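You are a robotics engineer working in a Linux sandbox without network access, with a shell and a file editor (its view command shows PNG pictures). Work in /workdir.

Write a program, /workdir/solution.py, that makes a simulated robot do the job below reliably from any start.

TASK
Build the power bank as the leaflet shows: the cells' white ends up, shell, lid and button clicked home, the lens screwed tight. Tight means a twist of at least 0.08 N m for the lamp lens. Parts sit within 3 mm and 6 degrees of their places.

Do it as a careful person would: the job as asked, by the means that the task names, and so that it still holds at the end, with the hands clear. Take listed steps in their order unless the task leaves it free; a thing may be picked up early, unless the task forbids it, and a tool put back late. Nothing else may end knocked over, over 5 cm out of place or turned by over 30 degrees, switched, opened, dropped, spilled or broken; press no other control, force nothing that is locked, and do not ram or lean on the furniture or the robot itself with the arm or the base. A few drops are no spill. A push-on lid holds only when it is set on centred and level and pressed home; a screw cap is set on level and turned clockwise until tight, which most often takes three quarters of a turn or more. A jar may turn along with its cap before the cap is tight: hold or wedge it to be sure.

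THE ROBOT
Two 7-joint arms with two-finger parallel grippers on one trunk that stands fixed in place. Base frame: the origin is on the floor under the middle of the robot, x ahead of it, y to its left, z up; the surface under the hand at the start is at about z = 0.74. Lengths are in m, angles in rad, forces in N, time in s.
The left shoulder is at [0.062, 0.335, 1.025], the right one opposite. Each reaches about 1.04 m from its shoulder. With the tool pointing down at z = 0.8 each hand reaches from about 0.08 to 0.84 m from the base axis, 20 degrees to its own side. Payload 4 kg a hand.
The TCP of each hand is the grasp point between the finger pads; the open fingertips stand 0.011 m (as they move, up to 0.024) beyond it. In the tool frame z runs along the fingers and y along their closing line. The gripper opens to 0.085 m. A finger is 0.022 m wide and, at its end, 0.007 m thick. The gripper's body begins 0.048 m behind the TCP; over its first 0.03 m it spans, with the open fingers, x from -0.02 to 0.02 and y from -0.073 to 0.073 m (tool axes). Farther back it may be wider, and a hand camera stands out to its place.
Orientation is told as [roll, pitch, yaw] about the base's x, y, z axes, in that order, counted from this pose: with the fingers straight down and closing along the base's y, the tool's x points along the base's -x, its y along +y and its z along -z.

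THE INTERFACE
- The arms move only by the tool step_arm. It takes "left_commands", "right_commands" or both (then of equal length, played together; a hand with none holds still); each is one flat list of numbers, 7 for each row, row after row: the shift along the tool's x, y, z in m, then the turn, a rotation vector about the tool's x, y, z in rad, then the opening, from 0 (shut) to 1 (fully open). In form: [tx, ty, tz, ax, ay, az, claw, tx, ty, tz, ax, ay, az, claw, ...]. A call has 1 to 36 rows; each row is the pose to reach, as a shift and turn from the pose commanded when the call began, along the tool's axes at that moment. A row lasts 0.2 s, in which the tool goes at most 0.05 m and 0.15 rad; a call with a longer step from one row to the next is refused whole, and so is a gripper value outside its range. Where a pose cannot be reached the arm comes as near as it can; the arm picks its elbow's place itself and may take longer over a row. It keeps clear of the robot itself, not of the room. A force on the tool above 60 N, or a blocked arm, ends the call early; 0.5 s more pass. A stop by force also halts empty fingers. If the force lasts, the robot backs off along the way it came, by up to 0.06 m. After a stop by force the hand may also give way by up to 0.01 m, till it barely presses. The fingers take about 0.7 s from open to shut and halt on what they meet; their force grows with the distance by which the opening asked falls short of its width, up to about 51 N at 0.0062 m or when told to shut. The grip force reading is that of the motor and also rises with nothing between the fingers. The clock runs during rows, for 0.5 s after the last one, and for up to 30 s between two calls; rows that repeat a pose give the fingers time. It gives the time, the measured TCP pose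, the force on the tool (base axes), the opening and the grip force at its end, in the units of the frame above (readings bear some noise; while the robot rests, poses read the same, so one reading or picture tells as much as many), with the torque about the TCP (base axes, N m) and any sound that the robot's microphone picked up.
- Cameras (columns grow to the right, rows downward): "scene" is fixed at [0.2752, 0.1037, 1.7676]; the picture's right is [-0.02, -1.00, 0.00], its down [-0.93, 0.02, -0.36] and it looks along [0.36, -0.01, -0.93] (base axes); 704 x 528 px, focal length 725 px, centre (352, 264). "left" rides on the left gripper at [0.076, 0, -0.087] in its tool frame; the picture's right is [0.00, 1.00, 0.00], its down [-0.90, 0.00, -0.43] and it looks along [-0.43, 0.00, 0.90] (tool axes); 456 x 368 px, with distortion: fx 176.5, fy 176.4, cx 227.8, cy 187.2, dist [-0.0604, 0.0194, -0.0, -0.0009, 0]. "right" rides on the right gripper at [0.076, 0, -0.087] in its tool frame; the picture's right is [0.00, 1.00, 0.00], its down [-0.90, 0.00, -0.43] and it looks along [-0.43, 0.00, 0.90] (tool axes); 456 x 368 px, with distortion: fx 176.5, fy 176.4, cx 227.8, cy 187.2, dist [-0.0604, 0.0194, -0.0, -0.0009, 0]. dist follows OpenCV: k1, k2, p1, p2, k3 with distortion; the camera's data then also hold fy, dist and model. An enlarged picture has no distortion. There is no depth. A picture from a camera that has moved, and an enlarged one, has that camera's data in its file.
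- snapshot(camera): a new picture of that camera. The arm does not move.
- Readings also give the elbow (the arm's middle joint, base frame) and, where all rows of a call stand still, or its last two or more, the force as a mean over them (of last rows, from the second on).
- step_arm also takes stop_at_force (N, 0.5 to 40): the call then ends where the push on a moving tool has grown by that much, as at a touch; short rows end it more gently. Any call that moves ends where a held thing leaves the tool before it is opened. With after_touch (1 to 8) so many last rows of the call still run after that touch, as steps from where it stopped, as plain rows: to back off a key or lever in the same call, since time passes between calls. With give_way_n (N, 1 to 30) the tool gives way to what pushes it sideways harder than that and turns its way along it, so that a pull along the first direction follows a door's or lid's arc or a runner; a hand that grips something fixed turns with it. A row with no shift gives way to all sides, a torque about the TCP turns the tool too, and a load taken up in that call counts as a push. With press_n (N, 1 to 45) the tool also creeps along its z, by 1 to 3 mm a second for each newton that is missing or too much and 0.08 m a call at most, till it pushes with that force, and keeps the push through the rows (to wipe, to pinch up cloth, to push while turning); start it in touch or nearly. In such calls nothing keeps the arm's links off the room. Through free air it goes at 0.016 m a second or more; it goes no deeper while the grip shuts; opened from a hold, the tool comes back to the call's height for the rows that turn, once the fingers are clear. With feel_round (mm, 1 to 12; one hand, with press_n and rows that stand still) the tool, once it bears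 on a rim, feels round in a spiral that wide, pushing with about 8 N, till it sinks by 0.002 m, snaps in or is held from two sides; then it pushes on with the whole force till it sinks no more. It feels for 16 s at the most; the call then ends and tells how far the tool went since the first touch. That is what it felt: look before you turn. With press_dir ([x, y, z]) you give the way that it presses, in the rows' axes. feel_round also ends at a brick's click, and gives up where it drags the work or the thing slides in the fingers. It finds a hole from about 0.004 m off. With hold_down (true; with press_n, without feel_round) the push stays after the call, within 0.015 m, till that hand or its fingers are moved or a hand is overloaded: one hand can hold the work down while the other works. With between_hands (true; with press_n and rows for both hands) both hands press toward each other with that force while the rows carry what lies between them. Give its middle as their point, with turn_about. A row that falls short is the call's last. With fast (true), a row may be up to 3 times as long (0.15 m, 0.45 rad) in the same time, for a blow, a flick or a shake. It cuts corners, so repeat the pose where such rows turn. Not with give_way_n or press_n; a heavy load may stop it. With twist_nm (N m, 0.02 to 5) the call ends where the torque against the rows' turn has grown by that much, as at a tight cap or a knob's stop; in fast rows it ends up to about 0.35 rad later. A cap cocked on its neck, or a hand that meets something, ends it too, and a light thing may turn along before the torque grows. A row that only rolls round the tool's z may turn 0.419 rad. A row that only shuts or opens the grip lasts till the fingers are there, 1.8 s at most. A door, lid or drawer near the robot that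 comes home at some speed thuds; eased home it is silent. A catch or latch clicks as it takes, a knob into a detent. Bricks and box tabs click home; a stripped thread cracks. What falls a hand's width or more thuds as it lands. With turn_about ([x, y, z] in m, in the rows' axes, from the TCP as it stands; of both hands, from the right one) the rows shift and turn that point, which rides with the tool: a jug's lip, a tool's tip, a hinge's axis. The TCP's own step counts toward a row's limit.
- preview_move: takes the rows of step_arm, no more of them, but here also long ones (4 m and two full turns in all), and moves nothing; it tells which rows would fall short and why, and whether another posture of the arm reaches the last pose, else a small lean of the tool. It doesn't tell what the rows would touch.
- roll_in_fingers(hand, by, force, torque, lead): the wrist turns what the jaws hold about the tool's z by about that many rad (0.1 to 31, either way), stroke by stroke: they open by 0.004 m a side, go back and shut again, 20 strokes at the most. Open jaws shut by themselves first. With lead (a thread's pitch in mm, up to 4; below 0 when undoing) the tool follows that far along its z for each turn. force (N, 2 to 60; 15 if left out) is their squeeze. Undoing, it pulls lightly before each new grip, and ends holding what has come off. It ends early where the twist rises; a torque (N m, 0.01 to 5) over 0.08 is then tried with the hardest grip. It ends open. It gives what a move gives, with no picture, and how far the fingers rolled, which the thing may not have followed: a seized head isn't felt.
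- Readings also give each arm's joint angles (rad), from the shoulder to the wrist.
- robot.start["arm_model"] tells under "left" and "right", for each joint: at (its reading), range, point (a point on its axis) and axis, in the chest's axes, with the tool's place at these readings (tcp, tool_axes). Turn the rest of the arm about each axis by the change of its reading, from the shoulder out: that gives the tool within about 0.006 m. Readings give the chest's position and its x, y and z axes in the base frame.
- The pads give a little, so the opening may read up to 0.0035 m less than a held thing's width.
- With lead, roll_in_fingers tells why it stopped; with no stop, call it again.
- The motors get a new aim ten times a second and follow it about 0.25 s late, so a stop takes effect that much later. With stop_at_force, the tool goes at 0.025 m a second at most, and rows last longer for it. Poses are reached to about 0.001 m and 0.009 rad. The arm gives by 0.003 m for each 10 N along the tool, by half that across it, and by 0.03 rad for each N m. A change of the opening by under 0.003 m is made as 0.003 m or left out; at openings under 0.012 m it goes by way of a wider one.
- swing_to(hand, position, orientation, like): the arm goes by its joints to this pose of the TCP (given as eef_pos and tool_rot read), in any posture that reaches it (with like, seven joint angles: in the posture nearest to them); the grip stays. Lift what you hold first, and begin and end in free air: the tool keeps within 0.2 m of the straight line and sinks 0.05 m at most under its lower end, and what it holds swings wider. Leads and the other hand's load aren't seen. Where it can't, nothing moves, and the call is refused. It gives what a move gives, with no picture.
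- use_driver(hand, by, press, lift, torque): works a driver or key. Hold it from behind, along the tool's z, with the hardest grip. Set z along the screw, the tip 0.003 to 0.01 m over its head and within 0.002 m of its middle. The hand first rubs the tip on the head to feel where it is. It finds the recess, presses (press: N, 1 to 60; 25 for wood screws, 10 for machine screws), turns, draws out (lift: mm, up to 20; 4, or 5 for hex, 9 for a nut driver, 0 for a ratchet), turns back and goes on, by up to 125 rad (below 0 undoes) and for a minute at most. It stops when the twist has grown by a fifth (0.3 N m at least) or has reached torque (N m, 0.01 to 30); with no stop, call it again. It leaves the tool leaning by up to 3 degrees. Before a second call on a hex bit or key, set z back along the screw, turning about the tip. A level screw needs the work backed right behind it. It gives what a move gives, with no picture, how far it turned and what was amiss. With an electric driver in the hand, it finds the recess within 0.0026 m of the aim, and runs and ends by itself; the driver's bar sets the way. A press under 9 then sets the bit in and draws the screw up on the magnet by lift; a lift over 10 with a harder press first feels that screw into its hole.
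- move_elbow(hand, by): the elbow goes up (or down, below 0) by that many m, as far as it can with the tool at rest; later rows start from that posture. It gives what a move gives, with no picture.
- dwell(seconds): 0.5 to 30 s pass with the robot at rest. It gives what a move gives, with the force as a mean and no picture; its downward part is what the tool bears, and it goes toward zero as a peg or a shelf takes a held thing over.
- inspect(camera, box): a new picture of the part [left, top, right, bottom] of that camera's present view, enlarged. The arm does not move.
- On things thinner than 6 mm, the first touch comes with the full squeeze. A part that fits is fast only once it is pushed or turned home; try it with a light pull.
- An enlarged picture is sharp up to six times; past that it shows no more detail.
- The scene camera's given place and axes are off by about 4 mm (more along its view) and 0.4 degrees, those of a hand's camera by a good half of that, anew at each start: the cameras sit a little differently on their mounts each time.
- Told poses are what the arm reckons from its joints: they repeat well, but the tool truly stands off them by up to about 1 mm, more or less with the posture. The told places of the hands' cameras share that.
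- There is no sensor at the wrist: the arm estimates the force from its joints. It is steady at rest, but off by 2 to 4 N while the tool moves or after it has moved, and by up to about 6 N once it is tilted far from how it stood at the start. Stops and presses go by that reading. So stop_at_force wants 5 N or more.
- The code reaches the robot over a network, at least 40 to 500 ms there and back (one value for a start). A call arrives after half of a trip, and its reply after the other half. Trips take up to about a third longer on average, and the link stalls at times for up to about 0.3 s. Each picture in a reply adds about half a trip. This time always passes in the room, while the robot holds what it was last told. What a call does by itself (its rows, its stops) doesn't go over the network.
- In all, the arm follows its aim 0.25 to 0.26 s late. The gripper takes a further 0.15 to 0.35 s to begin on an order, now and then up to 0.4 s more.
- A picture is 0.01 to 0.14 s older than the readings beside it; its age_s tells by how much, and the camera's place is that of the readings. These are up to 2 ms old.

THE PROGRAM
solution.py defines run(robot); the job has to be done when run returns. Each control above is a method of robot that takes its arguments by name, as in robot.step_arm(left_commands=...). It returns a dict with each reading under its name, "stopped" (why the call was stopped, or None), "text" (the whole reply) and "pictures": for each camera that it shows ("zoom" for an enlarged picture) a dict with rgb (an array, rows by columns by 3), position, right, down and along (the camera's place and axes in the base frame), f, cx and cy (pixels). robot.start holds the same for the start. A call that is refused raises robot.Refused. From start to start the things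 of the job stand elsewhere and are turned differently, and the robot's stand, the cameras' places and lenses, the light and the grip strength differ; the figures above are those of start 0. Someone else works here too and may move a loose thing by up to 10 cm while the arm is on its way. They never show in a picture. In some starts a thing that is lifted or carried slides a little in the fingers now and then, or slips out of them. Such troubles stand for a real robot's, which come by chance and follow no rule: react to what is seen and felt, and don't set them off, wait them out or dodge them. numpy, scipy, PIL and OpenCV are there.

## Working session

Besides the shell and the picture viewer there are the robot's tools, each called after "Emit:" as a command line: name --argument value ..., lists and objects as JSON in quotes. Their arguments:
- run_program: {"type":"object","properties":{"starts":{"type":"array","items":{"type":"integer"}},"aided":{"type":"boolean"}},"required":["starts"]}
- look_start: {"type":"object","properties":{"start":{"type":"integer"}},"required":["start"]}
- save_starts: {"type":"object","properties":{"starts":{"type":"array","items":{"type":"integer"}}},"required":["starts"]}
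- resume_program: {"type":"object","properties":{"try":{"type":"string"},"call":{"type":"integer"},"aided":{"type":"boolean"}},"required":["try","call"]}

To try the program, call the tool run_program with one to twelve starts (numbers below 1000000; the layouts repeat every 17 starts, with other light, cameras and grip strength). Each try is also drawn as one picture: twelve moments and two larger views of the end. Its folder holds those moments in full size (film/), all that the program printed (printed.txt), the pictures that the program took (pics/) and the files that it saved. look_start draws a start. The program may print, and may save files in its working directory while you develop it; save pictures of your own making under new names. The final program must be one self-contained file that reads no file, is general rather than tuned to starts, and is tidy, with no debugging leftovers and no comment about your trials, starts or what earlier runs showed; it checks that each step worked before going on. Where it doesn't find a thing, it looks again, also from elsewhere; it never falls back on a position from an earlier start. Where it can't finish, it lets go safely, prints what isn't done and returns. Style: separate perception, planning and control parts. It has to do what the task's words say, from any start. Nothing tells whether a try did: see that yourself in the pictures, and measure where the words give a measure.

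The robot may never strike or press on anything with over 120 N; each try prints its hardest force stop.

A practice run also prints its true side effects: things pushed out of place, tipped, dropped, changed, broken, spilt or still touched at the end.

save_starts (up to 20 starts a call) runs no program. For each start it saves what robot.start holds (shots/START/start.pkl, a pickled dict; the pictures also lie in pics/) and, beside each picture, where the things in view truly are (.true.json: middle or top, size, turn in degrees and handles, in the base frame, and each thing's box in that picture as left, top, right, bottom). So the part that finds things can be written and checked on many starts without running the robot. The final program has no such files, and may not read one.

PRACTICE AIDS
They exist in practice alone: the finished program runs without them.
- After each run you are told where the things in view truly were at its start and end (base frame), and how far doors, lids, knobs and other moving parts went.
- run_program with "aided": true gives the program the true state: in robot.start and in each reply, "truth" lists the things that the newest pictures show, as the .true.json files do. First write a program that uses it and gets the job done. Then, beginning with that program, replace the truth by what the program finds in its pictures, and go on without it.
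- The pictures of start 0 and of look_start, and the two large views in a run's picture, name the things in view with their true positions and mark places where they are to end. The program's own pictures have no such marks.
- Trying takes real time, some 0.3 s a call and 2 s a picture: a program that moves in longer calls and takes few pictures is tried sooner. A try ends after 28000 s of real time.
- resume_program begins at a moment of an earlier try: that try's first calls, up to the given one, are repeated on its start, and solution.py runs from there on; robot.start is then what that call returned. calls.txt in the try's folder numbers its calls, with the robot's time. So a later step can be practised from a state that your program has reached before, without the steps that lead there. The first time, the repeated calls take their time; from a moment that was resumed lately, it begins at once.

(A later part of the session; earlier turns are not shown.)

```bash
cd /workdir && cat src/c_worldfind.py src/d_kinematics.py
```

```text
# ======================================================================================== perception: finding things

class Bench:
    """What is known to be where: the mat, the loose parts, the parts built in, and fixtures."""

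    def __init__(self, mat):
        self.mat = mat
        self.leaflet = mat @ make_pose(LEAFLET_FOOT * Y, turn(-LEAFLET_LEAN * X)), LEAFLET
        self.loose, self.built, self.fixtures = [], [], []

    def things(self, *but):
        return [part for part in self.loose + self.built + self.fixtures if part not in but]

    def bodies(self, view, *but):
        """Everything that can hide a part in a view."""
        return [view.fingers, *(part.body for part in self.things(*but))]

    def built_in(self, kind):
        return next(part for part in self.built if part.kind is kind)

    def top_of_build(self):
        return max(part.skin[:, 2].max() for part in self.built)

    def add(self, part):
        """Notes a part that was found, in place of what was thought to be there or to be it."""
        if part.kind is HOLDER:
            if not self.built:
                yaw = np.arctan2(*aligned(part, self.mat)[1::-1, 0])
                self.built.append(Part(HOLDER, make_pose([*part.pose[:2, 3], MAT_TOP], turn(yaw * Z))))
            return
        self.loose = [other for other in self.loose if np.linalg.norm(other.middle - part.middle) > 15 * MM
                      and (other.kind is not part.kind or part.kind is CELL)] + [part]
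        if part.kind is BOARD and part.pose[2, 3] > self.floor(part.middle) + BOARD.stand / 2 and not self.fixtures:
            self.fixtures.append(Part(STAND, part.pose))

    def within_mat(self, points):
        """How far points are inside the mat's edge, seen from above."""
        return (MAT.high[:2] - np.abs(apply(inverse(self.mat), points)[..., :2])).min(-1)

    def floor(self, points, doubt=0.0):
        return np.where(self.within_mat(points) > -doubt, MAT_TOP, TABLE)

    def settled(self, part, eye):
        """The part moved along the line of sight just so far that it can be touching the floor."""
        skin, sight = part.skin, part.middle - eye
        gaps = [(skin[:, 2] - self.floor(skin, doubt)).min() for doubt in (4 * MM, -4 * MM)]
        return replace(part, pose=shifted(part.pose, -np.clip(0, gaps[0] - part.kind.stand, gaps[1]) * sight / sight[2]))

    def from_wall(self, points):
        return SIDE_WALL - apply(inverse(self.mat), points)[..., 0]

    def in_work_area(self, points):
        local = apply(inverse(self.mat), points)[..., :2]
        return ((local > WORK_AREA[0]) & (local < WORK_AREA[1])).all(-1)

    def on_edge(self, part):
        """Whether a part is at the mat's edge, where it may lean."""
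        skin = part.skin
        inside = self.within_mat(skin[skin[:, 2] < skin[:, 2].min() + 8 * MM])
        return inside.min() < 4 * MM and inside.max() > -4 * MM


def colour_logs(view, blur):
    return np.log(cv2.GaussianBlur(view.rgb, (0, 0), blur) + 4).transpose(2, 0, 1)


def mat_pixels(view):
    """Columns and rows of the largest green area."""
    red, green, blue = colour_logs(view, 1.0)
    mask = np.uint8((green - red > 0.17) & (green - blue > 0.02) & (view.rgb[..., 1] > 40))
    count, labels, stats, _ = cv2.connectedComponentsWithStats(cv2.morphologyEx(mask, cv2.MORPH_OPEN, np.ones((3, 3))))
    return np.argwhere(labels == (1 + stats[1:, cv2.CC_STAT_AREA].argmax() if count > 1 else -1))[:, ::-1]


def white_balance(view):
    """Gains that give the mat its own colour; even ones if too little of it shows."""
    columns, rows = mat_pixels(view).T
    if len(rows) < 1500:
        return np.ones(3)
    gains = MAT_COLOUR / np.median(view.rgb[rows, columns], axis=0)
    return gains / gains.mean()


def find_mat(views):
    """The mat's pose from views that between them show all its edges; None if they do not."""
    points = np.concatenate([np.zeros((0, 3)), *(view.on_plane(mat_pixels(view), MAT_TOP) for view in views)])
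    if len(points) == 0:
        return None
    corners = cv2.boxPoints(cv2.minAreaRect(np.float32(points[:, :2])))
    short, long = sorted(np.diff(corners[:3], axis=0), key=np.linalg.norm)
    if np.abs(np.linalg.norm([long, short], axis=1) - 2 * MAT.high[:2]).max() > 25 * MM:
        return None
    along = long * -np.sign(long[1])
    return make_pose([*corners.mean(0), MAT_TOP], turn(np.arctan2(along[1], along[0]) * Z))


def silhouette(view, bodies, margin=0.0):
    mask = np.zeros(view.size[::-1], np.uint8)
    for pose, boxes in bodies:
        for low, high in boxes:
            corners = apply(pose, box_corners(low - margin, high + margin))
            if ((corners - view.eye) @ view.camera[:3, 2]).max() > 0:
                cv2.fillConvexPoly(mask, cv2.convexHull(np.int32(view.project(corners).clip(-9000, 9000))), 1)
    return mask > 0


def background(level, mask, blur):
    """The smooth brightness of the surface that fills most of a mask."""
    usual = np.float32(mask & (np.abs(level - np.median(level[mask] if mask.any() else 0)) < 0.25))
    return cv2.GaussianBlur(level * usual, (0, 0), blur) / (cv2.GaussianBlur(usual, (0, 0), blur) + 1e-9)


def colour_masks(view, bench):
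    """Where on the bench a view shows each of the colours that parts have."""
    floor = view.on_plane(np.indices(view.size).T, MAT_TOP)
    scale = view.scale(view.on_plane(view.size / 2, MAT_TOP))
    red, green, blue = logs = colour_logs(view, 0.7 * MM * scale)
    level, inside = logs.mean(0), bench.within_mat(floor)
    steep = np.linalg.norm(floor - view.eye, axis=-1) < 1.9 * (view.eye[2] - MAT_TOP)
    usable = steep & bench.in_work_area(floor) & ~silhouette(view, [view.fingers, bench.leaflet])
    on_mat = inside > 6 * MM
    contrast = level - np.where(on_mat, background(level, usable & on_mat, 0.02 * scale),
                                background(level, usable & (inside < -6 * MM), 0.02 * scale))
    purple, warm = (blue - green > 0.22) & (red - green > 0.03), (red - green > 0.33) & (red - blue > 0.4)
    plain = (green - red < 0.15) & ~purple & ~warm
    masks = {"purple": (purple, 2), "warm": (warm, 3), "dark": (plain & (contrast < np.where(on_mat, 0.1, -0.5)), 5),
             "pale": (plain & (contrast > np.where(on_mat, 0.4, 0.1)), 3)}
    return {colour: cv2.morphologyEx(np.uint8(mask & usable), cv2.MORPH_OPEN, np.ones([int(grain * MM * scale) | 1] * 2)) > 0
            for colour, (mask, grain) in masks.items()}


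def next_blob(view, masks, explained):
    """The most telling patch of colour not yet explained: its mask, its middle, and the kinds large enough to be it."""
    least = {"purple": 25, "warm": 40, "dark": 500, "pale": 40}
    for colour, mask in masks.items():
        count, labels, stats, centres = cv2.connectedComponentsWithStats(np.uint8(mask & ~explained))
        if count > 1:
            best = 1 + stats[1:, cv2.CC_STAT_AREA].argmax()
            area = stats[best, cv2.CC_STAT_AREA] / view.scale(view.on_plane(centres[best], MAT_TOP + 0.02)) ** 2
            if area > least[colour] * MM ** 2:
                return labels == best, centres[best], [kind for kind in KINDS_BY_COLOUR[colour] if area < 6 * kind.radius ** 2]
    return None


def resting_guesses(view, bench, kind, pixel):
    """A part with its middle at a pixel, in every way that it can rest."""
    guesses = []
    for top in kind.tops:
        upright = abs(top[2]) > 0.5
        span = 2 * np.pi if kind is LID else 0 if upright and kind.round else np.pi / 2 if kind is BUTTON else np.pi
        for raised in {0.0, kind.stand}:
            height = kind.resting(top, 0, np.zeros(3))[2] @ np.r_[kind.middle, 1] + raised
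            floor = float(bench.floor(view.on_plane(pixel, MAT_TOP + height)))
            point = np.r_[view.on_plane(pixel, floor + height)[:2], floor + raised]
            guesses += [Part(kind, kind.resting(top, yaw, point)) for yaw in np.arange(0, span + 1e-3, 6 * DEG)]
    return guesses


def fit_loose(view, bench, guess, bodies):
    """Fits a part that lies flat or, at the mat's edge or where that explains the picture better, leans."""
    flat = polish(view, [guess], slack((4, 4, 0.7), (0.2, 0.2, 8)), bodies)
    on_edge = bench.on_edge(flat.parts[0])
    if flat.support < 0.2 or not on_edge and flat.support > 0.7:
        return flat
    leaning = flat
    for height in (3, 1, 0.5):
        leaning = refine(view, [bench.settled(leaning.parts[0], view.eye)], slack((3, 3, height), 6), bodies, reaches=(6, 4, 3))
    return leaning if leaning.support > flat.support + (0.03 if on_edge else 0.15) else flat


def identify(view, bench, kinds, point, bodies):
    """The part of one of these kinds that best explains the picture round a point, if any does."""
    fits = [fit_loose(view, bench, guess, bodies) for kind in kinds
            for guess in search(view, resting_guesses(view, bench, kind, view.project(point)), 8 * MM + 0.45 * kind.radius)]
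    best = max(fits, key=lambda fit: fit.evidence, default=Fit([]))
    return best.parts[0] if best.support > 0.5 else None
# ======================================================================================== planning

class Kinematics:
    """One arm's joint angles for tool poses, with the elbow straight above the line from shoulder to wrist."""

    LOWEST = np.array([-2.0, 0.15, -0.1, 0.42, -1.9, 0.3, -2.72])
    HIGHEST = np.array([2.0, 2.0, 0.1, 2.35, 1.9, 1.9, 2.72])

    def __init__(self, model, chest):
        points, axes = np.array(model["point"]), np.array(model["axis"])
        tool = Rotation.from_matrix(np.array(model["tool_axes"]).T).as_matrix()
        for k in reversed(range(7)):
            back = turn(-model["at"][k] * unit(axes[k]))
            tool, axes[k:] = back @ tool, axes[k:] @ back.T
        self.upright_tool = tool
        self.signs = np.sign(axes[:, 1] + axes[:, 2])
        self.shoulder = apply(chest, points[1])
        self.upper, self.fore, self.hand = np.linalg.norm(np.diff([*points[1::2], model["tcp"]], axis=0), axis=1)

    def solve(self, poses):
        """For an array of poses: joint angles, whether they are well inside their ranges, and the wrist's places."""
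        poses = np.reshape(poses, (-1, 4, 4))
        wrists = poses[:, :3, 3] - self.hand * poses[:, :3, 2]
        reach = wrists - self.shoulder
        span = np.linalg.norm(reach, axis=1)
        bend = np.arccos(np.clip((span ** 2 - self.upper ** 2 - self.fore ** 2) / (2 * self.upper * self.fore), -1, 1))
        lean = np.arccos(reach[:, 2] / span) - np.arctan2(self.fore * np.sin(bend), self.upper + self.fore * np.cos(bend))
        heading = np.arctan2(reach[:, 1], reach[:, 0])
        forearm = Rotation.from_euler("ZY", np.c_[heading, lean + bend]).as_matrix()
        wrist = forearm.transpose(0, 2, 1) @ poses[:, :3, :3] @ self.upright_tool.T
        joints = self.signs * np.c_[heading, lean, 0 * lean, bend, np.arctan2(wrist[:, 1, 2], wrist[:, 0, 2]),
                                    np.arccos(np.clip(wrist[:, 2, 2], -1, 1)), np.arctan2(wrist[:, 2, 1], -wrist[:, 2, 0])]
        inside = ((joints > self.LOWEST) & (joints < self.HIGHEST)).all(1)
        return joints, inside, wrists

    def strain(self, poses):
        """A cost for each pose that grows toward the ends of the joints' ranges, and is infinite beyond them."""
        joints, inside, _ = self.solve(poses)
        room = np.minimum(joints - self.LOWEST, self.HIGHEST - joints)[:, [1, 3, 4, 5, 6]]
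        return np.where(inside, 0.02 * np.abs(joints[:, 6]) + (np.maximum(0.3 - room, 0) ** 2).sum(1) * 5, np.inf)

    def swung_elbows(self, poses):
        """The elbow's places once it has swung into the plane of shoulder, wrist and tool, as the arm tends to let it."""
        reach = poses[:, :3, 3] - self.hand * poses[:, :3, 2] - self.shoulder
        span = np.linalg.norm(reach, axis=1, keepdims=True)
        along = np.minimum((self.upper ** 2 - self.fore ** 2 + span ** 2) / (2 * span), self.upper)
        outward = np.cross(reach, np.cross(reach, poses[:, :3, 2]))
        outward /= np.linalg.norm(outward, axis=1, keepdims=True) + 1e-12
        return self.shoulder + along * reach / span + np.sqrt(self.upper ** 2 - along ** 2) * outward

    def drawn_in(self, pose):
        """The pose, moved level toward the shoulder if it is out of reach."""
        reach = pose[:3, 3] - self.hand * pose[:3, 2] - self.shoulder
        most = np.sqrt(max((self.upper + self.fore - 0.014) ** 2 - reach[2] ** 2, 0))
        return shifted(pose, -unit(reach * [1, 1, 0]) * max(np.linalg.norm(reach[:2]) - most, 0))
```

```bash
cd /workdir && cat src/e_planner.py src/f_arm.py
```

```text
def cloud(boxes, spacing):
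    return np.float32(np.concatenate([surface_points(low, high, spacing=spacing) for low, high in boxes]))


PALM_CLOUD = cloud(PALM_BOXES, 30 * MM)


def finger_cloud(opening):
    boxes = finger_boxes(opening)
    return np.r_[cloud(boxes[:6], 9 * MM), cloud(boxes[6:], 16 * MM)]


class Terrain:
    """The height of what stands on the bench, on a millimetre grid."""

    CORNER, SHAPE = np.array([-0.1, -0.9]), (1300, 1800)

    def __init__(self, bench, parts):
        self.heights, self._widened = np.full(self.SHAPE, 2.0, np.float32), {}
        self._draw(apply(bench.mat, box_corners([*WORK_AREA[0], 0], [*WORK_AREA[1], 0])), TABLE)
        self._draw(apply(bench.mat, box_corners(MAT.low - 2 * MM, MAT.high + 2 * MM)), MAT_TOP)
        pose, ((low, high),) = bench.leaflet
        for up in np.arange(0, high[2], 5 * MM):
            strip = apply(pose, box_corners([low[0], 0, up], [high[0], 0, high[2] + 0.2]))
            self._draw(strip, strip[:, 2].min() + 5 * MM)
        lumps = [apply(part.pose, surface_points(low, high, part.kind.round, 1.0)) for part in parts for low, high in part.kind.boxes]
        for lump in sorted(lumps, key=lambda points: points[:, 2].max()):
            self._draw(lump, lump[:, 2].max())

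    def _draw(self, points, height):
        cells = np.round((points[:, :2] - self.CORNER) / MM).astype(np.int32)
        cv2.fillConvexPoly(self.heights, cv2.convexHull(np.ascontiguousarray(cells[:, ::-1])), float(height))

    def under(self, points, margin):
        """The greatest height within a margin round each point."""
        size = 2 * round(margin / MM) + 1
        if size not in self._widened:
            shape = cv2.MORPH_ELLIPSE if size < 16 else cv2.MORPH_RECT
            self._widened[size] = cv2.dilate(self.heights, cv2.getStructuringElement(shape, (size, size)))
        rows, columns = (((points[..., k] - np.float32(self.CORNER[k])) * 1000 + 0.5).astype(np.int32).clip(0, self.SHAPE[k] - 1)
                         for k in (0, 1))
        return self._widened[size][rows, columns]

    def clearance(self, poses, points, margin):
        """For each pose, how far the points that ride on it stay above the terrain."""
        poses = np.float32(poses)
        world = np.float32(points) @ poses[:, :3, :3].transpose(0, 2, 1) + poses[:, None, :3, 3]
        return (world[..., 2] - self.under(world, margin)).min(1)


@dataclass
class Leg:
    """One carry. Spin turns the part into the look-alike pose that the grip is meant for; goal is that pose's end."""
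    part: Part
    side: str
    grip: Grip
    spin: np.ndarray
    goal: np.ndarray
    to_seat: bool
    cost: float

    @property
    def tool(self):
        return self.part.pose @ self.spin @ self.grip.tool


class Planner:
    """Chooses arms, grips, places to set things down and to look from, and the ways there."""

    SIDES, YAWS = ("left", "right"), np.arange(0, 360, 22.5) * DEG
    HOVER, ELBOW_ROOM, MOST_TILT, REGRIP_COST = 55 * MM, 0.14, 63 * DEG, 2.0

    def __init__(self, bench, kinematics):
        self.bench, self.kinematics = bench, kinematics
        right = np.array([0.46, -0.42, 1.03])
        self.parks = {"left": tool_down([0.45, 0.48, 1.03], 90 * DEG),
                      "right": tool_down(right + max(0.2 - bench.from_wall(right), 0) * Y, -90 * DEG)}

    def strain(self, side, poses):
        """The cost of poses for an arm: infinite out of reach, and near the trunk, the wall or the parked hand."""
        poses = np.reshape(poses, (-1, 4, 4))
        other = self.parks["right" if side == "left" else "left"][:2, 3]
        hand = poses[:, :2, 3] - np.array([0, 0.5, 1])[:, None, None] * self.kinematics[side].hand * poses[:, :2, 2]
        free = ((np.linalg.norm(hand - other, axis=-1) > 0.21) & (hand[..., 0] > 0.24)).all(0)
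        free &= self.bench.from_wall(self.kinematics[side].swung_elbows(poses)) > self.ELBOW_ROOM
        return np.where(free, self.kinematics[side].strain(poses), np.inf)

    def crowding(self, terrain, tools, grip):
        """A cost for the hand coming to tool poses along its fingers: infinite where it would touch something."""
        fingers = np.r_[finger_cloud(grip.opening), cloud(finger_boxes(grip.width)[:4], 20 * MM)]
        costs = np.zeros(len(tools))
        for back in np.linspace(0, self.HOVER, 3):
            open_ = np.flatnonzero(np.isfinite(costs) & ((back == 0) | (tools[:, 2, 2] > -0.999)))
            poses = tools[open_] @ make_pose(-back * Z)
            for points, least, roomy in ((fingers, 2 * MM, 7 * MM), (PALM_CLOUD, 12 * MM, 25 * MM)):
                spare = 0.6 * MM if points is fingers else 6 * MM
                costs[open_] += np.where(terrain.clearance(poses, points, least) < spare, np.inf, 0)
                costs[open_] += 0.4 * (back == 0) * (terrain.clearance(poses, points, roomy) < spare)
        return costs

    def hold_costs(self, kind, poses, terrain, askew, lift=0.06, allowed=None, choice=None):
        """What it costs to hold a part at poses, by pose, arm, grip and spin. Askew is how far the jaws may be off level."""
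        choice = choice or GRIPS[kind]
        costs = np.full((len(poses), 2, len(choice), kind.symmetry), np.inf)
        spun = np.reshape(poses, (-1, 1, 4, 4)) @ kind.spins
        for index, grip in enumerate(choice):
            tools = spun @ grip.tool
            usable = (tools[..., 2, 2] < -np.cos(self.MOST_TILT)) & (np.abs(tools[..., 2, 1]) < np.sin(askew))
            which, spin = np.nonzero(usable if allowed is None else usable & allowed(grip, tools))
            if len(which) == 0:
                continue
            tools = tools[which, spin]
            stops = np.array([tools, tools @ make_pose(-self.HOVER * Z), make_pose(lift * Z) @ tools])
            strain = np.array([self.strain(side, stops).reshape(3, -1).max(0) for side in self.SIDES])
            reached = np.isfinite(strain).any(0)
            strain[:, reached] += self.crowding(terrain, tools[reached], grip)
            costs[which, :, index, spin] = (strain + grip.cost + 1 + tools[:, 2, 2] + np.abs(tools[:, 2, 1])).T
        return costs

    def seat_costs(self, seat, goal):
        def allowed(grip, tools):
            local = inverse(goal) @ tools
            fits = grip.final & (np.linalg.norm(local[..., :2, 3] - np.array(seat.aside) * MM, axis=-1) < MM)
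            return fits if seat.across is None else fits & (np.abs(local[..., :3, 1] @ seat.across) > 0.999)
        terrain = Terrain(self.bench, [part for part in self.bench.loose if part.kind is not seat.kind])
        return self.hold_costs(seat.kind, [goal], terrain, 5 * DEG, self.bench.top_of_build() - goal[2, 3] + 0.02, allowed)[0]

    def free_spots(self, terrain, radius):
        """Points on the mat, or on the table before it, that are flat and have room round them."""
        spots = apply(self.bench.mat, grid(np.arange(-270, 271, 60), (-215, -100, -50, 0, 50), [0]) * MM)
        spots[:, 2] = self.bench.floor(spots)
        return spots[(terrain.under(spots, radius + 0.02) <= MAT_TOP + MM) & (np.abs(self.bench.within_mat(spots)) > radius)]

    def set_downs(self, part, terrain):
        """Poses in which a part can be left to rest, and a cost for each."""
        kind = part.kind
        spots = self.free_spots(terrain, np.linalg.norm((kind.high - kind.low)[:2]) / 2)
        rests = [kind.resting(top, yaw, np.zeros(3)) for top in kind.tops[:2] for yaw in self.YAWS
                 if top is not Z or yaw < 2 * np.pi / kind.symmetry - DEG]
        poses = np.array([shifted(rest, spot) for spot in spots for rest in rests]).reshape(-1, 4, 4)
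        free = terrain.clearance(poses, cloud([(kind.low, kind.high)], 15 * MM), 6 * MM) > -MM
        costs = 0.5 * np.linalg.norm(poses[:, :3, 3] - part.middle, axis=1) + 0.5 * (self.bench.within_mat(poses[:, :3, 3]) < 0)
        return poses[free], costs[free]

    def next_leg(self, parts, seat):
        """The best next carry toward filling a seat with one of the parts; if they are hemmed in, one that makes room."""
        goal = seat.on(self.bench.built_in(seat.base).pose)
        legs = [self.staging_leg(part) for part in self.bench.loose if part.kind is not seat.kind and self.hemmed_in_later(part)]
        if not any(legs):
            legs = [self.direct_leg(part, seat, goal) for part in parts if part.told_apart]
        if not any(legs):
            legs = [self.staging_leg(part, seat, goal) for part in parts]
        if any(legs):
            return min(filter(None, legs), key=lambda leg: leg.cost + np.linalg.norm(leg.part.middle - goal[:3, 3]))
        middles = np.array([part.middle for part in parts] + [goal[:3, 3]])
        others = sorted(set(self.bench.loose) - set(parts), key=lambda other: np.linalg.norm(middles - other.middle, axis=1).min())
        return next(filter(None, map(self.staging_leg, others[:3])), None)

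    def hemmed_in_later(self, part):
        """Whether a part lies so close to the build that the hand will not get at it once that has grown."""
        finished = Part(FINISHED, self.bench.built[0].pose)
        return np.linalg.norm(part.middle - finished.middle) < 0.17 and np.isinf(self.take_costs(part, [finished])).all()

    def take_costs(self, part, things, choice=None):
        return self.hold_costs(part.kind, [part.pose], Terrain(self.bench, things), 25 * DEG, choice=choice)[0]

    def direct_leg(self, part, seat, goal):
        """The best way to carry a part straight to its seat, if there is one."""
        start = self.take_costs(part, self.bench.things(part))
        return self._best_leg(part, start, self.seat_costs(seat, goal)[None], [goal], True)

    def staging_leg(self, part, seat=None, goal=None):
        """The first of several carries that bring a part to its seat or, with no seat given, one that takes it elsewhere."""
        start = self.take_costs(part, self.bench.things(part))
        terrain = Terrain(self.bench, [*self.bench.things(part), Part(FINISHED, self.bench.built[0].pose)])
        poses, onward = self.set_downs(part, terrain)
        if np.isinf(start).all() or len(poses) == 0:
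            return None
        holds = self.hold_costs(part.kind, poses, terrain, 2 * DEG)
        if seat is None:
            onward += np.where(np.linalg.norm(poses[:, :3, 3] - part.middle, axis=1) > 0.12, 0, np.inf)
        else:
            each, to_go = holds.min(-1), self.seat_costs(seat, goal).min(-1)
            for _ in range(3):
                from_spot = onward + self.REGRIP_COST + (each + to_go).min((1, 2))
                to_go = np.minimum(to_go, (each + from_spot[:, None, None]).min(0))
            onward = from_spot
        return self._best_leg(part, start, holds + onward[:, None, None, None], poses, False)

    def righting_leg(self, part):
        """A carry that turns a tumbled part as far toward upright as the hand can: let go there, it drops flat."""
        kind, choice = part.kind, RIGHTING_GRIPS[part.kind]
        start = self.take_costs(part, self.bench.things(part), choice)
        terrain = Terrain(self.bench, [*self.bench.things(part), Part(FINISHED, self.bench.built[0].pose)])
        spots = self.free_spots(terrain, kind.radius)
        legs = []
        for arm, index in np.argwhere(np.isfinite(start.min(-1))):
            grip = choice[index]
            lean = np.arctan2(grip.tool[2, 0], -grip.tool[2, 2])
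            hand = tool_down([0, 0, 0]) @ make_pose(rotation=turn(np.clip(lean, *np.array([-1, 1]) * 58 * DEG) * Y))
            held = hand @ inverse(grip.tool)
            lowest = min(apply(held, kind.skin)[:, 2].min(), apply(hand, finger_cloud(grip.width))[:, 2].min() - 1.5 * MM)
            held = shifted(held, -apply(held, kind.middle) * [1, 1, 0] - lowest * Z)
            legs.append((start[arm, index].min() + 4 * angle_between(held[:3, 2], Z), arm, index, held))
        for cost, arm, index, held in sorted(legs, key=lambda leg: leg[0]):
            poses = np.reshape([make_pose(spot, turn(yaw * Z)) @ held for spot in spots for yaw in self.YAWS], (-1, 4, 4))
            ends = self.hold_costs(kind, poses, terrain, 5 * DEG, choice=[choice[index]])[:, arm, 0, 0]
            ends += np.linalg.norm(poses[:, :3, 3] - part.middle, axis=1) + (self.bench.within_mat(poses[:, :3, 3]) < 0)
            if np.isfinite(ends).any():
                return Leg(part, self.SIDES[arm], choice[index], kind.spins[start[arm, index].argmin()], poses[ends.argmin()], False, cost)
        return None

    def _best_leg(self, part, start, ends, poses, to_seat):
        totals = start.min(-1) + ends.min(-1)
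        which, arm, grip = np.unravel_index(totals.argmin(), totals.shape)
        if np.isinf(totals.min()):
            return None
        spin, end_spin = part.kind.spins[[start[arm, grip].argmin(), ends[which, arm, grip].argmin()]]
        return Leg(part, self.SIDES[arm], GRIPS[part.kind][grip], spin, poses[which] @ end_spin, to_seat, totals.min())

    def viewpoint(self, point, height, bearing, slant, active):
        """An arm, if need be not the active one, and an upright tool pose that see a point as nearly as may be from a bearing."""
        yaws = np.arange(0, 2 * np.pi, 15 * DEG)
        eyes = [point + height * (Z - np.tan(slant) * turn(yaw * Z) @ X) for yaw in yaws]
        tools = np.array([tool_down(eye, yaw) @ make_pose(-CAMERA_MOUNT[:3, 3]) for eye, yaw in zip(eyes, yaws)])
        hand = np.r_[PALM_CLOUD, finger_cloud(FULL_OPENING)]
        clear = Terrain(self.bench, self.bench.things()).clearance(tools, hand, 15 * MM) > 20 * MM
        costs = np.array([self.strain(side, tools) + 0.3 * (side != active) for side in self.SIDES])
        costs += np.where(clear, np.abs(wrap(yaws + np.pi - bearing)), np.inf)
        arm, best = np.unravel_index(costs.argmin(), costs.shape)
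        return (self.SIDES[arm], tools[best]) if np.isfinite(costs.min()) else None

    def look_past_load(self, side, over):
        """A pose beside one over the build, from which the camera sees the build past the part in the fingers."""
        poses = np.array([over @ make_pose([-aside, 0, -0.025]) for aside in (0.065, 0.045, 0.025)])
        return next((pose for pose, strain in zip(poses, self.strain(side, poses)) if np.isfinite(strain)), over)

    def route(self, side, start, joints, goal, opening, load):
        """Up, across and down to a goal, above all that may be in the way: the two upper poses, and the roll between them."""
        kinematics = self.kinematics[side]
        wanted = (kinematics.solve(kinematics.drawn_in(goal))[0][0, 6] - joints[6]) * kinematics.signs[6]
        roll = wanted + wrap(tilt_and_roll(start, goal)[1] - wanted)
        poses = np.array(between(start, goal, np.linspace(0, 1, 40), roll))
        poses[:, 2, 3] = 0
        terrain = Terrain(self.bench, self.bench.things())
        tallest = max([MAT_TOP, *(part.skin[:, 2].max() for part in self.bench.loose)])
        terrain.heights = np.where(terrain.heights > 1.5, tallest, np.maximum(terrain.heights, tallest)).astype(np.float32)
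        height = 20 * MM - terrain.clearance(poses, np.r_[PALM_CLOUD, finger_cloud(opening), load], 20 * MM).min()
        return [shifted(pose, max(height - pose[2, 3], 0) * Z) for pose in (start, goal)], roll
# ======================================================================================== control

class Arm:
    """One arm with its gripper and camera."""

    ROW_TIME, ROW_SHIFT, ROW_TURN, CALL_TURN, TOUCH = 0.2, 0.045, 0.14, 2.6, 9.0

    def __init__(self, robot, side):
        self.robot, self.side = robot, side
        chest = make_pose(robot.start["chest position"], np.transpose(robot.start["chest axes"]))
        self.kinematics = Kinematics(robot.start["arm_model"][side], chest)
        self.lens = robot.start["pictures"][side]
        self.mount, self.gains, self.reading_error = CAMERA_MOUNT, np.ones(3), np.zeros(3)
        self.opening, self.snaps = FULL_OPENING, 0
        self._note(robot.start)

    def _note(self, reply):
        rotation = Rotation.from_euler("xyz", reply[self.side + "_tool_rot"]).as_matrix() @ TOOL_DOWN
        self.pose = make_pose(reply[self.side + "_eef_pos"] + self.reading_error, rotation)
        self.joints, self.elbow = np.array(reply[self.side + "_joint angles"]), np.array(reply[self.side + "_elbow"])
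        self.width = reply[self.side + "_width"]
        self.snaps += "snap" in reply.get("text", "").partition("heard:")[2]
        return reply

    def _call(self, control, **arguments):
        try:
            return getattr(self.robot, control)(**arguments)
        except self.robot.Refused as refusal:
            raise Trouble(f"{control} was refused: {refusal}") from None

    def play(self, poses, **guards):
        """Runs the tool through the poses, one a row; returns why it stopped early, if it did."""
        poses, stopped = list(poses), None
        while poses and not stopped:
            step = difference(self.pose, poses[0])
            if np.linalg.norm(step[:3]) > 0.0499 or np.linalg.norm(step[3:]) > 0.1499:
                return "the arm fell short of its path"
            rows = []
            while poses and len(rows) < 36 and np.linalg.norm(difference(self.pose, poses[0])[3:]) < self.CALL_TURN:
                aim = poses.pop(0)
                rows += [[*difference(self.pose, aim), self.opening / FULL_OPENING]]
            reply = self._call("step_arm", **{self.side + "_commands": np.ravel(rows).tolist()}, **guards)
            stopped = self._note(reply)["stopped"]
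            if not stopped and not guards:
                self.settle(aim)
        return stopped

    def settle(self, aim):
        """Waits while the tool is still on its way to where it was sent."""
        for _ in range(4):
            before, miss = self.pose, difference(self.pose, aim)
            if np.linalg.norm(miss[:3]) < 1.2 * MM and np.linalg.norm(miss[3:]) < DEG:
                return
            self._note(self._call("dwell", seconds=0.5))
            if distance(before, self.pose) < 0.2 * MM:
                return

    def line(self, start, goal, pace=1.0, roll=None):
        """Poses, a row apart and easing in and out, on the straight way to a goal."""
        tilt, short_roll = tilt_and_roll(start, goal)
        roll = short_roll if roll is None else roll
        rows = max(distance(start, goal) / self.ROW_SHIFT, np.hypot(np.linalg.norm(tilt), roll) / self.ROW_TURN)
        speeds = np.r_[0.5, np.ones(int(rows / pace)), 0.5]
        return between(start, goal, np.cumsum(speeds) / speeds.sum(), roll)

    def move(self, goal, pace=1.0, **guards):
        return self.play([*self.line(self.pose, goal, pace), goal, goal], **guards)

    def set_opening(self, opening):
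        self.opening = float(np.clip(opening, 0, FULL_OPENING))
        return self.play([self.pose] * 2)

    def feel_to(self, goal, near, speed=0.012):
        """Moves slowly to a goal or until the tool touches something; tells whether it came that near to the goal.

        The force reading is rough, so a touch farther off counts only once it is felt twice at the same place.
        """
        for _ in range(4):
            start = self.pose
            stopped = self.move(goal, speed * self.ROW_TIME / self.ROW_SHIFT, stop_at_force=self.TOUCH) or ""
            if distance(self.pose, goal) < near or distance(self.pose, start) < MM or "force" not in stopped:
                break
        return distance(self.pose, goal) < near

    def press_until_click(self):
        """Presses along the fingers, harder and harder; tells whether something clicked."""
        snaps = self.snaps
        for force in (15, 25, 32, 39, 45):
            if self.snaps == snaps:
                self.play([self.pose] * 8, press_n=force)
        return self.snaps > snaps

    def screw(self, angle, torque, pitch):
        """Turns what is between the fingers; returns how far, and whether that torque ended it."""
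        reply = self._note(self._call("roll_in_fingers", hand=self.side, by=angle, force=15, torque=torque,
                                      lead=float(np.sign(angle) * pitch / MM)))
        return abs(reply["fingers rolled"]), "torque" in (reply["stopped"] or "")

    def swing(self, goal):
        """Goes by the joints into the elbow-up posture at a goal."""
        angles = Rotation.from_matrix(goal[:3, :3] @ TOOL_DOWN).as_euler("xyz")
        self._note(self._call("swing_to", hand=self.side, position=goal[:3, 3].tolist(), orientation=angles.tolist(),
                              like=self.kinematics.solve(goal)[0][0].tolist()))

    def wound_up(self):
        """Whether the joints have drifted far from the elbow-up posture."""
        return np.abs(self.joints - self.kinematics.solve(self.pose)[0][0]).max() > 1.3

    def look(self, points):
        """An enlarged picture that takes in the points. Its camera's pose tells the tool's better than the readings do."""
        local = apply(inverse(self.pose @ self.mount), points)
        flat = local[:, :2] / np.maximum(local[:, 2:], 0.3 * np.linalg.norm(local, axis=1, keepdims=True))
        squared = (flat ** 2).sum(1, keepdims=True).clip(0, 3)
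        k1, k2 = self.lens["dist"][:2]
        pixels = self.lens["f"] * flat * (1 + k1 * squared + k2 * squared ** 2) + [self.lens["cx"], self.lens["cy"]]
        full = np.array(self.lens["rgb"].shape[1::-1])
        pixels = pixels.clip(0, full)
        size = full * np.clip((np.ptp(pixels, axis=0) / full).max(), 1 / 6, 1)
        corner = np.clip((pixels.min(0) + pixels.max(0) - size) / 2, 0, full - size)
        window = np.r_[corner, corner + size].round().astype(int).tolist()
        picture = self._call("inspect", camera=self.side, box=window)["pictures"]["zoom"]
        axes = Rotation.from_matrix(np.transpose([picture["right"], picture["down"], picture["along"]])).as_matrix()
        tool = make_pose(picture["position"], axes) @ inverse(CAMERA_MOUNT)
        self.reading_error = self.reading_error + tool[:3, 3] - self.pose[:3, 3]
        self.pose = tool
        return View(picture, tool @ self.mount, tool, self.width, self.gains)

    def look_at(self, point, radius):
        return self.look(point + radius * circle(2 / MM, 0, count=8) @ (self.pose @ self.mount)[:3, :3].T)

    def look_wide(self):
        return self.look(apply(self.pose @ self.mount, rectangle(6, 6, 1)))

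    def calibrate(self):
        """Finds how the camera sits on the gripper."""
        for opening in (0.059, 0.045, 0.07):
            self.set_opening(opening)
            tip, side = fingertip(opening), opening / 2 + 0.016
            pads = box_corners([0.011, -side, tip - 0.045], [0.011, side, tip + 0.006])
            mount = calibrate(self.look(apply(self.pose, pads)), self.width)
            if mount is not None:
                self.mount = mount
                return
        raise Trouble(f"the {self.side} camera does not show its fingers")
```

```bash
cd /workdir && cat src/g_builder.py
```

```text
class Robot:
    """Both arms at the bench: only one works at a time, and the other is parked."""

    def __init__(self, robot):
        self.arms = {side: Arm(robot, side) for side in Planner.SIDES}
        self.arm = self.arms["right"]
        self.bench = self.planner = self.load = None

    def set_up(self):
        """Calibrates the cameras, and finds the mat with one hand over each of its ends."""
        views = []
        for stations in ({"right": -0.25, "left": 0.33}, {"right": -0.33, "left": 0.2}, {"left": 0.42, "right": -0.1}):
            for side, y in stations.items():
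                arm = self.arms[side]
                arm.swing(self.lookout(y))
                if arm.mount is CAMERA_MOUNT:
                    arm.calibrate()
                views.append(arm.look_wide())
                arm.gains = arm.gains * white_balance(views[-1])
            mat = find_mat(views)
            if mat is not None:
                self.bench = Bench(mat)
                self.planner = Planner(self.bench, {side: arm.kinematics for side, arm in self.arms.items()})
                self.use("left")
                return
        raise Trouble("the mat is not to be seen")

    @staticmethod
    def lookout(y):
        """A pose high over the bench, with the camera toward its middle."""
        return tool_down([0.5, y, 1.05], np.sign(y) * 90 * DEG)

    def use(self, side):
        if self.arm.side != side:
            self.park()
            self.arm = self.arms[side]
        return self.arm

    def park(self):
        if self.planner:
            self.travel(self.planner.parks[self.arm.side])

    def travel(self, goal):
        """Takes the working hand and its load to a goal in free air."""
        arm = self.arm
        if arm.wound_up() and not self.load:
            arm.move(arm.kinematics.drawn_in(shifted(arm.pose, max(1.05 - arm.pose[2, 3], 0) * Z)))
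            arm.swing(self.lookout(0.25 if arm.side == "left" else -0.25))
        load = self.load.skin if self.load else np.zeros((0, 3))
        (up, over), roll = self.planner.route(arm.side, arm.pose, arm.joints, goal, max(arm.opening, arm.width), load)
        path = [*arm.line(arm.pose, up), *arm.line(up, over, roll=roll), *arm.line(over, goal, pace=0.7), goal, goal]
        stopped = arm.play(map(arm.kinematics.drawn_in, path))
        miss = difference(arm.pose, arm.kinematics.drawn_in(goal))
        if stopped or np.linalg.norm(miss[:3]) > 5 * MM or np.linalg.norm(miss[3:]) > 3 * DEG:
            raise Trouble(stopped or f"the {arm.side} arm did not get to its goal")

    def go_and_look(self, point, height, bearing, slant):
        """Takes a camera to where it sees a point; tells whether one can get there."""
        viewpoint = self.planner.viewpoint(point, height, bearing, slant, self.arm.side)
        if viewpoint:
            self.use(viewpoint[0]).opening = FULL_OPENING
            self.travel(viewpoint[1])
        return bool(viewpoint)


class Scout:
    """Keeps what is known of the bench up to date."""

    FIRST_STATIONS = [(-300, -30), (-100, -30), (100, -30), (300, -30)]
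    MORE_STATIONS = [(380, -150), (200, -200), (0, -200), (-200, -200), (-380, -150), (-380, 60), (-200, 60), (0, 60), (200, 60), (380, 60)]

    def __init__(self, robot):
        self.robot, self.bench = robot, robot.bench

    def sweep(self, point, radius):
        """Identifies whatever shows round a point and is not known yet; tells whether there was any such thing."""
        arm, bench, found = self.robot.arm, self.bench, False
        view = arm.look(point + box_corners([-radius, -radius, 0], [radius, radius, 0]))
        held = [(view.tool @ self.robot.load.pose, self.robot.load.kind.boxes)] if self.robot.load else []
        masks = colour_masks(view, bench)
        explained = silhouette(view, held + [part.body for part in bench.things()], 6 * MM)
        explained |= np.linalg.norm(view.on_plane(np.indices(view.size).T, MAT_TOP) - point, axis=-1) > 1.5 * radius
        for _ in range(25):
            blob = next_blob(view, masks, explained)
            if blob is None:
                break
            pixels, middle, kinds = blob
            kinds = [kind for kind in kinds if kind is CELL or not any(part.kind is kind for part in bench.built)]
            part = None
            if kinds:
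                spot = view.on_plane(middle, MAT_TOP + 0.02)
                close = arm.look_at(spot, 0.012 + 1.3 * max(kind.radius for kind in kinds))
                part = identify(close, bench, kinds, spot, held + bench.bodies(close))
            if part:
                tell_apart([close], part, bench)
                bench.add(part)
                found = True
            shape = silhouette(view, [part.body] if part else [], 6 * MM)
            explained |= shape if (shape & pixels).sum() > 0.2 * pixels.sum() else shape | pixels
        return found

    def survey(self, stations, done=lambda: False, height=0.39):
        for station in stations:
            if done():
                return
            point = apply(self.bench.mat, np.r_[station, 0] * MM)
            if self.robot.go_and_look(point, height, 90 * DEG * np.sign(station[0] + 1), 8 * DEG):
                self.sweep(point, 0.5 * height)

    def find(self, kind, last_seen=None):
        """The loose parts of a kind. If none is known it is sought, first where it was last seen."""
        def known():
            return [part for part in (self.bench.built if kind is HOLDER else self.bench.loose) if part.kind is kind]
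        if last_seen is not None and self.robot.go_and_look(np.r_[last_seen[:2], MAT_TOP], 0.32, np.pi, 15 * DEG):
            self.sweep(np.r_[last_seen[:2], MAT_TOP], 0.15)
        self.survey(self.FIRST_STATIONS, known)
        self.survey(self.MORE_STATIONS, known, height=0.3)
        if not known():
            raise Trouble(f"no {kind.name} is to be seen")
        return known()

    def check(self, part):
        """Looks closely at a loose part and brings its pose up to date; returns the view, or None if the part is gone."""
        view = self.robot.arm.look_at(part.middle, 0.012 + 1.2 * part.kind.radius)
        seen = identify(view, self.bench, [part.kind], part.middle, self.bench.bodies(view, part))
        if seen is None:
            self.bench.loose.remove(part)
            return None
        seen.pose = aligned(seen, part.pose)
        part.told_apart &= alike(seen, part, 6 * MM, 15 * DEG)
        part.pose = seen.pose
        tell_apart([view], part, self.bench)
        return view

    def examine(self, part):
        """Looks at a part from its sides until it is clear which way round it is."""
        views, facing = [], part.pose[:3, 1 if abs(part.pose[2, 1]) < 0.7 else 0]
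        bearings = np.arctan2(facing[1], facing[0]) + np.array([0, 180, 90, 270]) * DEG
        for bearing in [*sorted(bearings[:2], key=np.cos), *sorted(bearings[2:], key=np.cos)]:
            if not part.told_apart and part in self.bench.loose and self.robot.go_and_look(part.middle, 0.25, bearing, 30 * DEG):
                views += filter(None, [self.check(part)])
        if views:
            tell_apart(views, part, self.bench)

    def check_load(self):
        """Measures how the part sits in the fingers."""
        arm, load = self.robot.arm, self.robot.load
        view = arm.look_at(apply(arm.pose, load.middle), 0.01 + 1.1 * load.kind.radius)
        fit = fit_held(view, replace(load, pose=view.tool @ load.pose))
        if fit.support < 0.45:
            raise Trouble(f"the {load.kind.name} does not show in the fingers")
        load.pose = inverse(view.tool) @ aligned(fit.parts[0], view.tool @ load.pose)

    def check_built(self, part):
        """Fits a part of the build, along with the close-fitting parts on it."""
        arm, load, built = self.robot.arm, self.robot.load, self.bench.built
        view = arm.look_at(part.middle, 0.008 + 1.1 * part.kind.radius)
        group = [part] + [other for other in built[built.index(part) + 1:] if other.kind is not CELL]
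        bodies = self.bench.bodies(view, *group) + ([(view.tool @ load.pose, load.kind.boxes)] if load else [])
        return polish(view, group, slack((2, 2, 0.5), (0.3, 0.3, 2)), bodies)

    def confirm(self, part):
        """Whether a part that was just built in shows in its place, from where the hand is or else from elsewhere."""
        for bearing in (None, np.pi, np.pi / 2, -np.pi / 2):
            if bearing is None or self.robot.go_and_look(part.middle, 0.2, bearing, 10 * DEG):
                fit = self.check_built(part)
                if fit.support > 0.55 and alike(fit.parts[0], part, 3 * MM, 6 * DEG):
                    return True
        return False


class Builder:
    """Takes the leaflet's steps one by one."""

    SQUEEZE, TRIES = 7 * MM, 14
    TIGHT, THREAD_PITCH = 0.15, 1 * MM

    def __init__(self, robot):
        self.robot, self.bench, self.planner, self.scout = robot, robot.bench, robot.planner, Scout(robot)
        self.missed_at, self.fastened = None, False

    def install(self, seat):
        """Brings a part into its seat, setting it down on the way if need be, and fastens it there."""
        for _ in range(self.TRIES):
            try:
                leg = self.reach_for_part(seat)
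                if leg and self.carry(leg, seat):
                    break
            except Trouble as trouble:
                print(f"{seat.kind.name}: {trouble}")
                self.let_go(self.robot.arm.width + 8 * MM)
        else:
            raise Failure(f"the {seat.kind.name} could not be built in")
        if seat.fastening == "press" and not self.fastened:
            self.press_home(self.bench.built[-1], seat.press_gap)

    def reach_for_part(self, seat):
        """Plans the next carry and takes the hand over its part. Returns it if all is still as planned there."""
        last_seen, self.missed_at = self.missed_at, None
        parts = self.scout.find(seat.kind, last_seen)
        if not any(part.told_apart for part in parts):
            self.scout.examine(parts[0])
            if parts[0] not in self.bench.loose:
                self.missed_at = parts[0].middle
                return None
            parts = parts[:1]
        leg = self.planner.next_leg(parts, seat)
        if leg is None:
            self.bench.loose.clear()
            self.scout.survey(Scout.FIRST_STATIONS)
            raise Trouble("there is no way to take it")
        self.robot.use(leg.side).opening = leg.grip.opening
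        self.robot.travel(leg.tool @ make_pose(-Planner.HOVER * Z))
        planned = replace(leg.part)
        if self.scout.check(leg.part) is None:
            self.missed_at = planned.middle
            return None
        crowded = self.scout.sweep(np.r_[leg.part.middle[:2], MAT_TOP], 0.08)
        unchanged = alike(leg.part, planned, 4 * MM, 6 * DEG) and leg.part.told_apart >= leg.to_seat
        return leg if unchanged and not crowded else None

    def carry(self, leg, seat):
        """Makes one carry; tells whether it put the part in its seat."""
        self.take(leg)
        try:
            self.put_in(leg, seat) if leg.to_seat else self.set_down(leg, leg.goal)
        except Trouble:
            self.put_back(leg)
            raise
        return leg.to_seat

    def put_back(self, leg):
        """Stands a part that is still in the fingers where it came from; one that is not, is to be sought below them."""
        for _ in range(3):
            if self.holding(leg.grip):
                try:
                    return self.set_down(leg, leg.part.pose @ leg.spin, unseen=True)
                except Trouble as trouble:
                    print(f"{leg.part.kind.name}: {trouble}")
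        if self.holding(leg.grip):
            self.robot.arm.feel_to(shifted(self.robot.arm.pose, -0.25 * Z), near=0.0, speed=0.025)
        self.missed_at = self.robot.arm.pose[:3, 3]

    def holding(self, grip):
        return self.robot.load is not None and -4.5 * MM < self.robot.arm.width - grip.width < 2.5 * MM

    def take(self, leg):
        arm, name = self.robot.arm, leg.part.kind.name
        arm.move(leg.tool @ make_pose((5 * MM - Planner.HOVER) * Z))
        if not arm.feel_to(leg.tool, near=2.5 * MM, speed=0.025):
            raise Trouble(f"the fingers met something on their way to the {name}")
        arm.set_opening(leg.grip.width - self.SQUEEZE)
        self.robot.load = Part(leg.part.kind, inverse(leg.grip.tool), leg.part.told_apart)
        self.bench.loose.remove(leg.part)
        if not self.holding(leg.grip) or arm.move(shifted(arm.pose, 0.02 * Z), pace=0.3):
            self.missed_at = leg.part.middle
            raise Trouble(f"the fingers did not get hold of the {name}")

    def let_go(self, gap):
        arm = self.robot.arm
        arm.set_opening(gap)
        self.robot.load = None
        arm.move(arm.kinematics.drawn_in(arm.pose @ make_pose(-Planner.HOVER * Z)), pace=0.4)

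    def set_down(self, leg, goal, unseen=False):
        """Stands the load on the bench."""
        arm, load = self.robot.arm, self.robot.load
        self.robot.travel(shifted(goal @ inverse(load.pose), 0.06 * Z))
        if not unseen:
            if self.scout.sweep(np.r_[apply(goal, load.kind.middle)[:2], MAT_TOP], 0.08):
                raise Trouble("something has come to where it was to be set down")
            self.scout.check_load()
        tool = goal @ inverse(load.pose)
        arm.move(shifted(tool, 0.02 * Z), pace=0.4)
        arm.feel_to(shifted(tool, -2 * MM * Z), near=5 * MM)
        arm.move(shifted(arm.pose, 1 * MM * Z))
        self.let_go(leg.grip.opening)
        self.bench.add(replace(load, pose=goal))

    def put_in(self, leg, seat):
        """Lowers the load into its seat, fastens it if that is done with it in the fingers, and lets go of it."""
        arm, base = self.robot.arm, self.bench.built_in(seat.base)
        spin = inverse(seat.on(base.pose)) @ leg.goal
        above = self.bench.top_of_build() + 10 * MM
        for _ in range(3):
            snaps = arm.snaps
            goal = self.line_up(seat, base, spin, above)
            tool = goal @ inverse(self.robot.load.pose)
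            seated = arm.feel_to(shifted(tool, (seat.rest - 3 * MM) * Z), near=5.5 * MM)
            if not self.holding(leg.grip):
                raise Trouble("it has slipped out of the fingers")
            self.fastened = arm.snaps > snaps
            if seated and seat.fastening == "push":
                seated = self.fastened = self.fastened or arm.press_until_click()
            elif seated and seat.fastening == "screw":
                seated = self.fastened = self.screw_tight(goal, leg.grip)
            if seated:
                break
            arm.move(shifted(arm.pose, (above - goal[2, 3] + tool[2, 3] - arm.pose[2, 3]) * Z), pace=0.3)
        else:
            raise Trouble("it does not go into its seat")
        self.let_go(leg.grip.width + 8 * MM)
        self.bench.built.append(Part(seat.kind, seat.on(base.pose)))
        if not self.fastened and not self.scout.confirm(self.bench.built[-1]):
            self.bench.built.pop()
            raise Trouble("it does not show in its place")

    def line_up(self, seat, base, spin, above):
        """Measures the build and the load, and holds the load at a height over its seat; returns the load's goal."""
        arm, load = self.robot.arm, self.robot.load

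        def over(goal):
            return shifted(goal, (above - goal[2, 3]) * Z) @ inverse(load.pose)

        self.robot.travel(self.planner.look_past_load(arm.side, over(seat.on(base.pose) @ spin)))
        goal = seat.on(self.measure_base(base)) @ spin
        arm.move(shifted(over(goal), 8 * MM * Z), pace=0.5)
        self.scout.check_load()
        if angle_between(over(goal)[:3, 2], -Z) > 8 * DEG:
            raise Trouble("it has swung in the fingers")
        arm.move(over(goal), pace=0.3)
        return goal

    def measure_base(self, base):
        """Brings the build's pose up to date from the part that the next one goes on; returns it as this arm sees it."""
        fit = self.scout.check_built(base)
        if fit.support < 0.45:
            raise Trouble(f"the {base.kind.name} does not show where it was")
        level = make_pose([*fit.pose[:2, 3], base.pose[2, 3]], turn(np.arctan2(fit.pose[1, 0], fit.pose[0, 0]) * Z))
        motion = level @ inverse(base.pose)
        for part in self.bench.built:
            part.pose = motion @ part.pose
        return shifted(level, np.clip(fit.pose[2, 3] - level[2, 3], -1.5 * MM, 1.5 * MM) * Z)

    def screw_tight(self, goal, grip):
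        """Takes a new, level grip on the seated load and screws it down. If it binds at once, undoes it again."""
        arm = self.robot.arm
        arm.set_opening(grip.width + 8 * MM)
        arm.move(shifted(goal @ grip.tool, 2 * MM * Z), pace=0.2)
        turned, tight = arm.screw(8 * np.pi, self.TIGHT, self.THREAD_PITCH)
        if tight and turned > 1.5 * np.pi:
            return True
        if tight:
            arm.screw(-turned - np.pi, self.TIGHT, self.THREAD_PITCH)
        arm.set_opening(grip.width - self.SQUEEZE)
        self.robot.load.pose = inverse(grip.tool)
        return False

    def press_home(self, part, gap):
        """Presses on a part's top with the fingertips until it clicks."""
        arm = self.robot.arm
        top = part.pose[2, 3] + (14.7 * MM if part.kind is LID else part.kind.high[2])
        tool = tool_down([*part.pose[:2, 3], top + fingertip(gap)], np.arctan2(arm.pose[1, 1], arm.pose[0, 1]) - 90 * DEG)
        for _ in range(3):
            snaps = arm.snaps
            arm.set_opening(gap)
            self.robot.travel(shifted(tool, 8 * MM * Z))
            arm.feel_to(shifted(tool, -2 * MM * Z), near=5 * MM)
            clicked = arm.snaps > snaps or arm.press_until_click()
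            arm.move(shifted(tool, Planner.HOVER * Z), pace=0.4)
            arm.set_opening(FULL_OPENING)
            if clicked:
                return
        raise Failure(f"the {part.kind.name} did not click home")


def run(robot):
    robot, steps = Robot(robot), list(STEPS)
    try:
        robot.set_up()
        builder = Builder(robot)
        builder.scout.survey(Scout.FIRST_STATIONS)
        builder.scout.find(HOLDER)
        while steps:
            builder.install(steps[0])
            steps.pop(0)
    except (Trouble, Failure) as reason:
        print(f"Stopped: {reason}. Not done: {', '.join(seat.kind.name for seat in steps)}.")
    try:
        robot.park()
    except Trouble as trouble:
        print(f"The hand could not be parked: {trouble}.")
```

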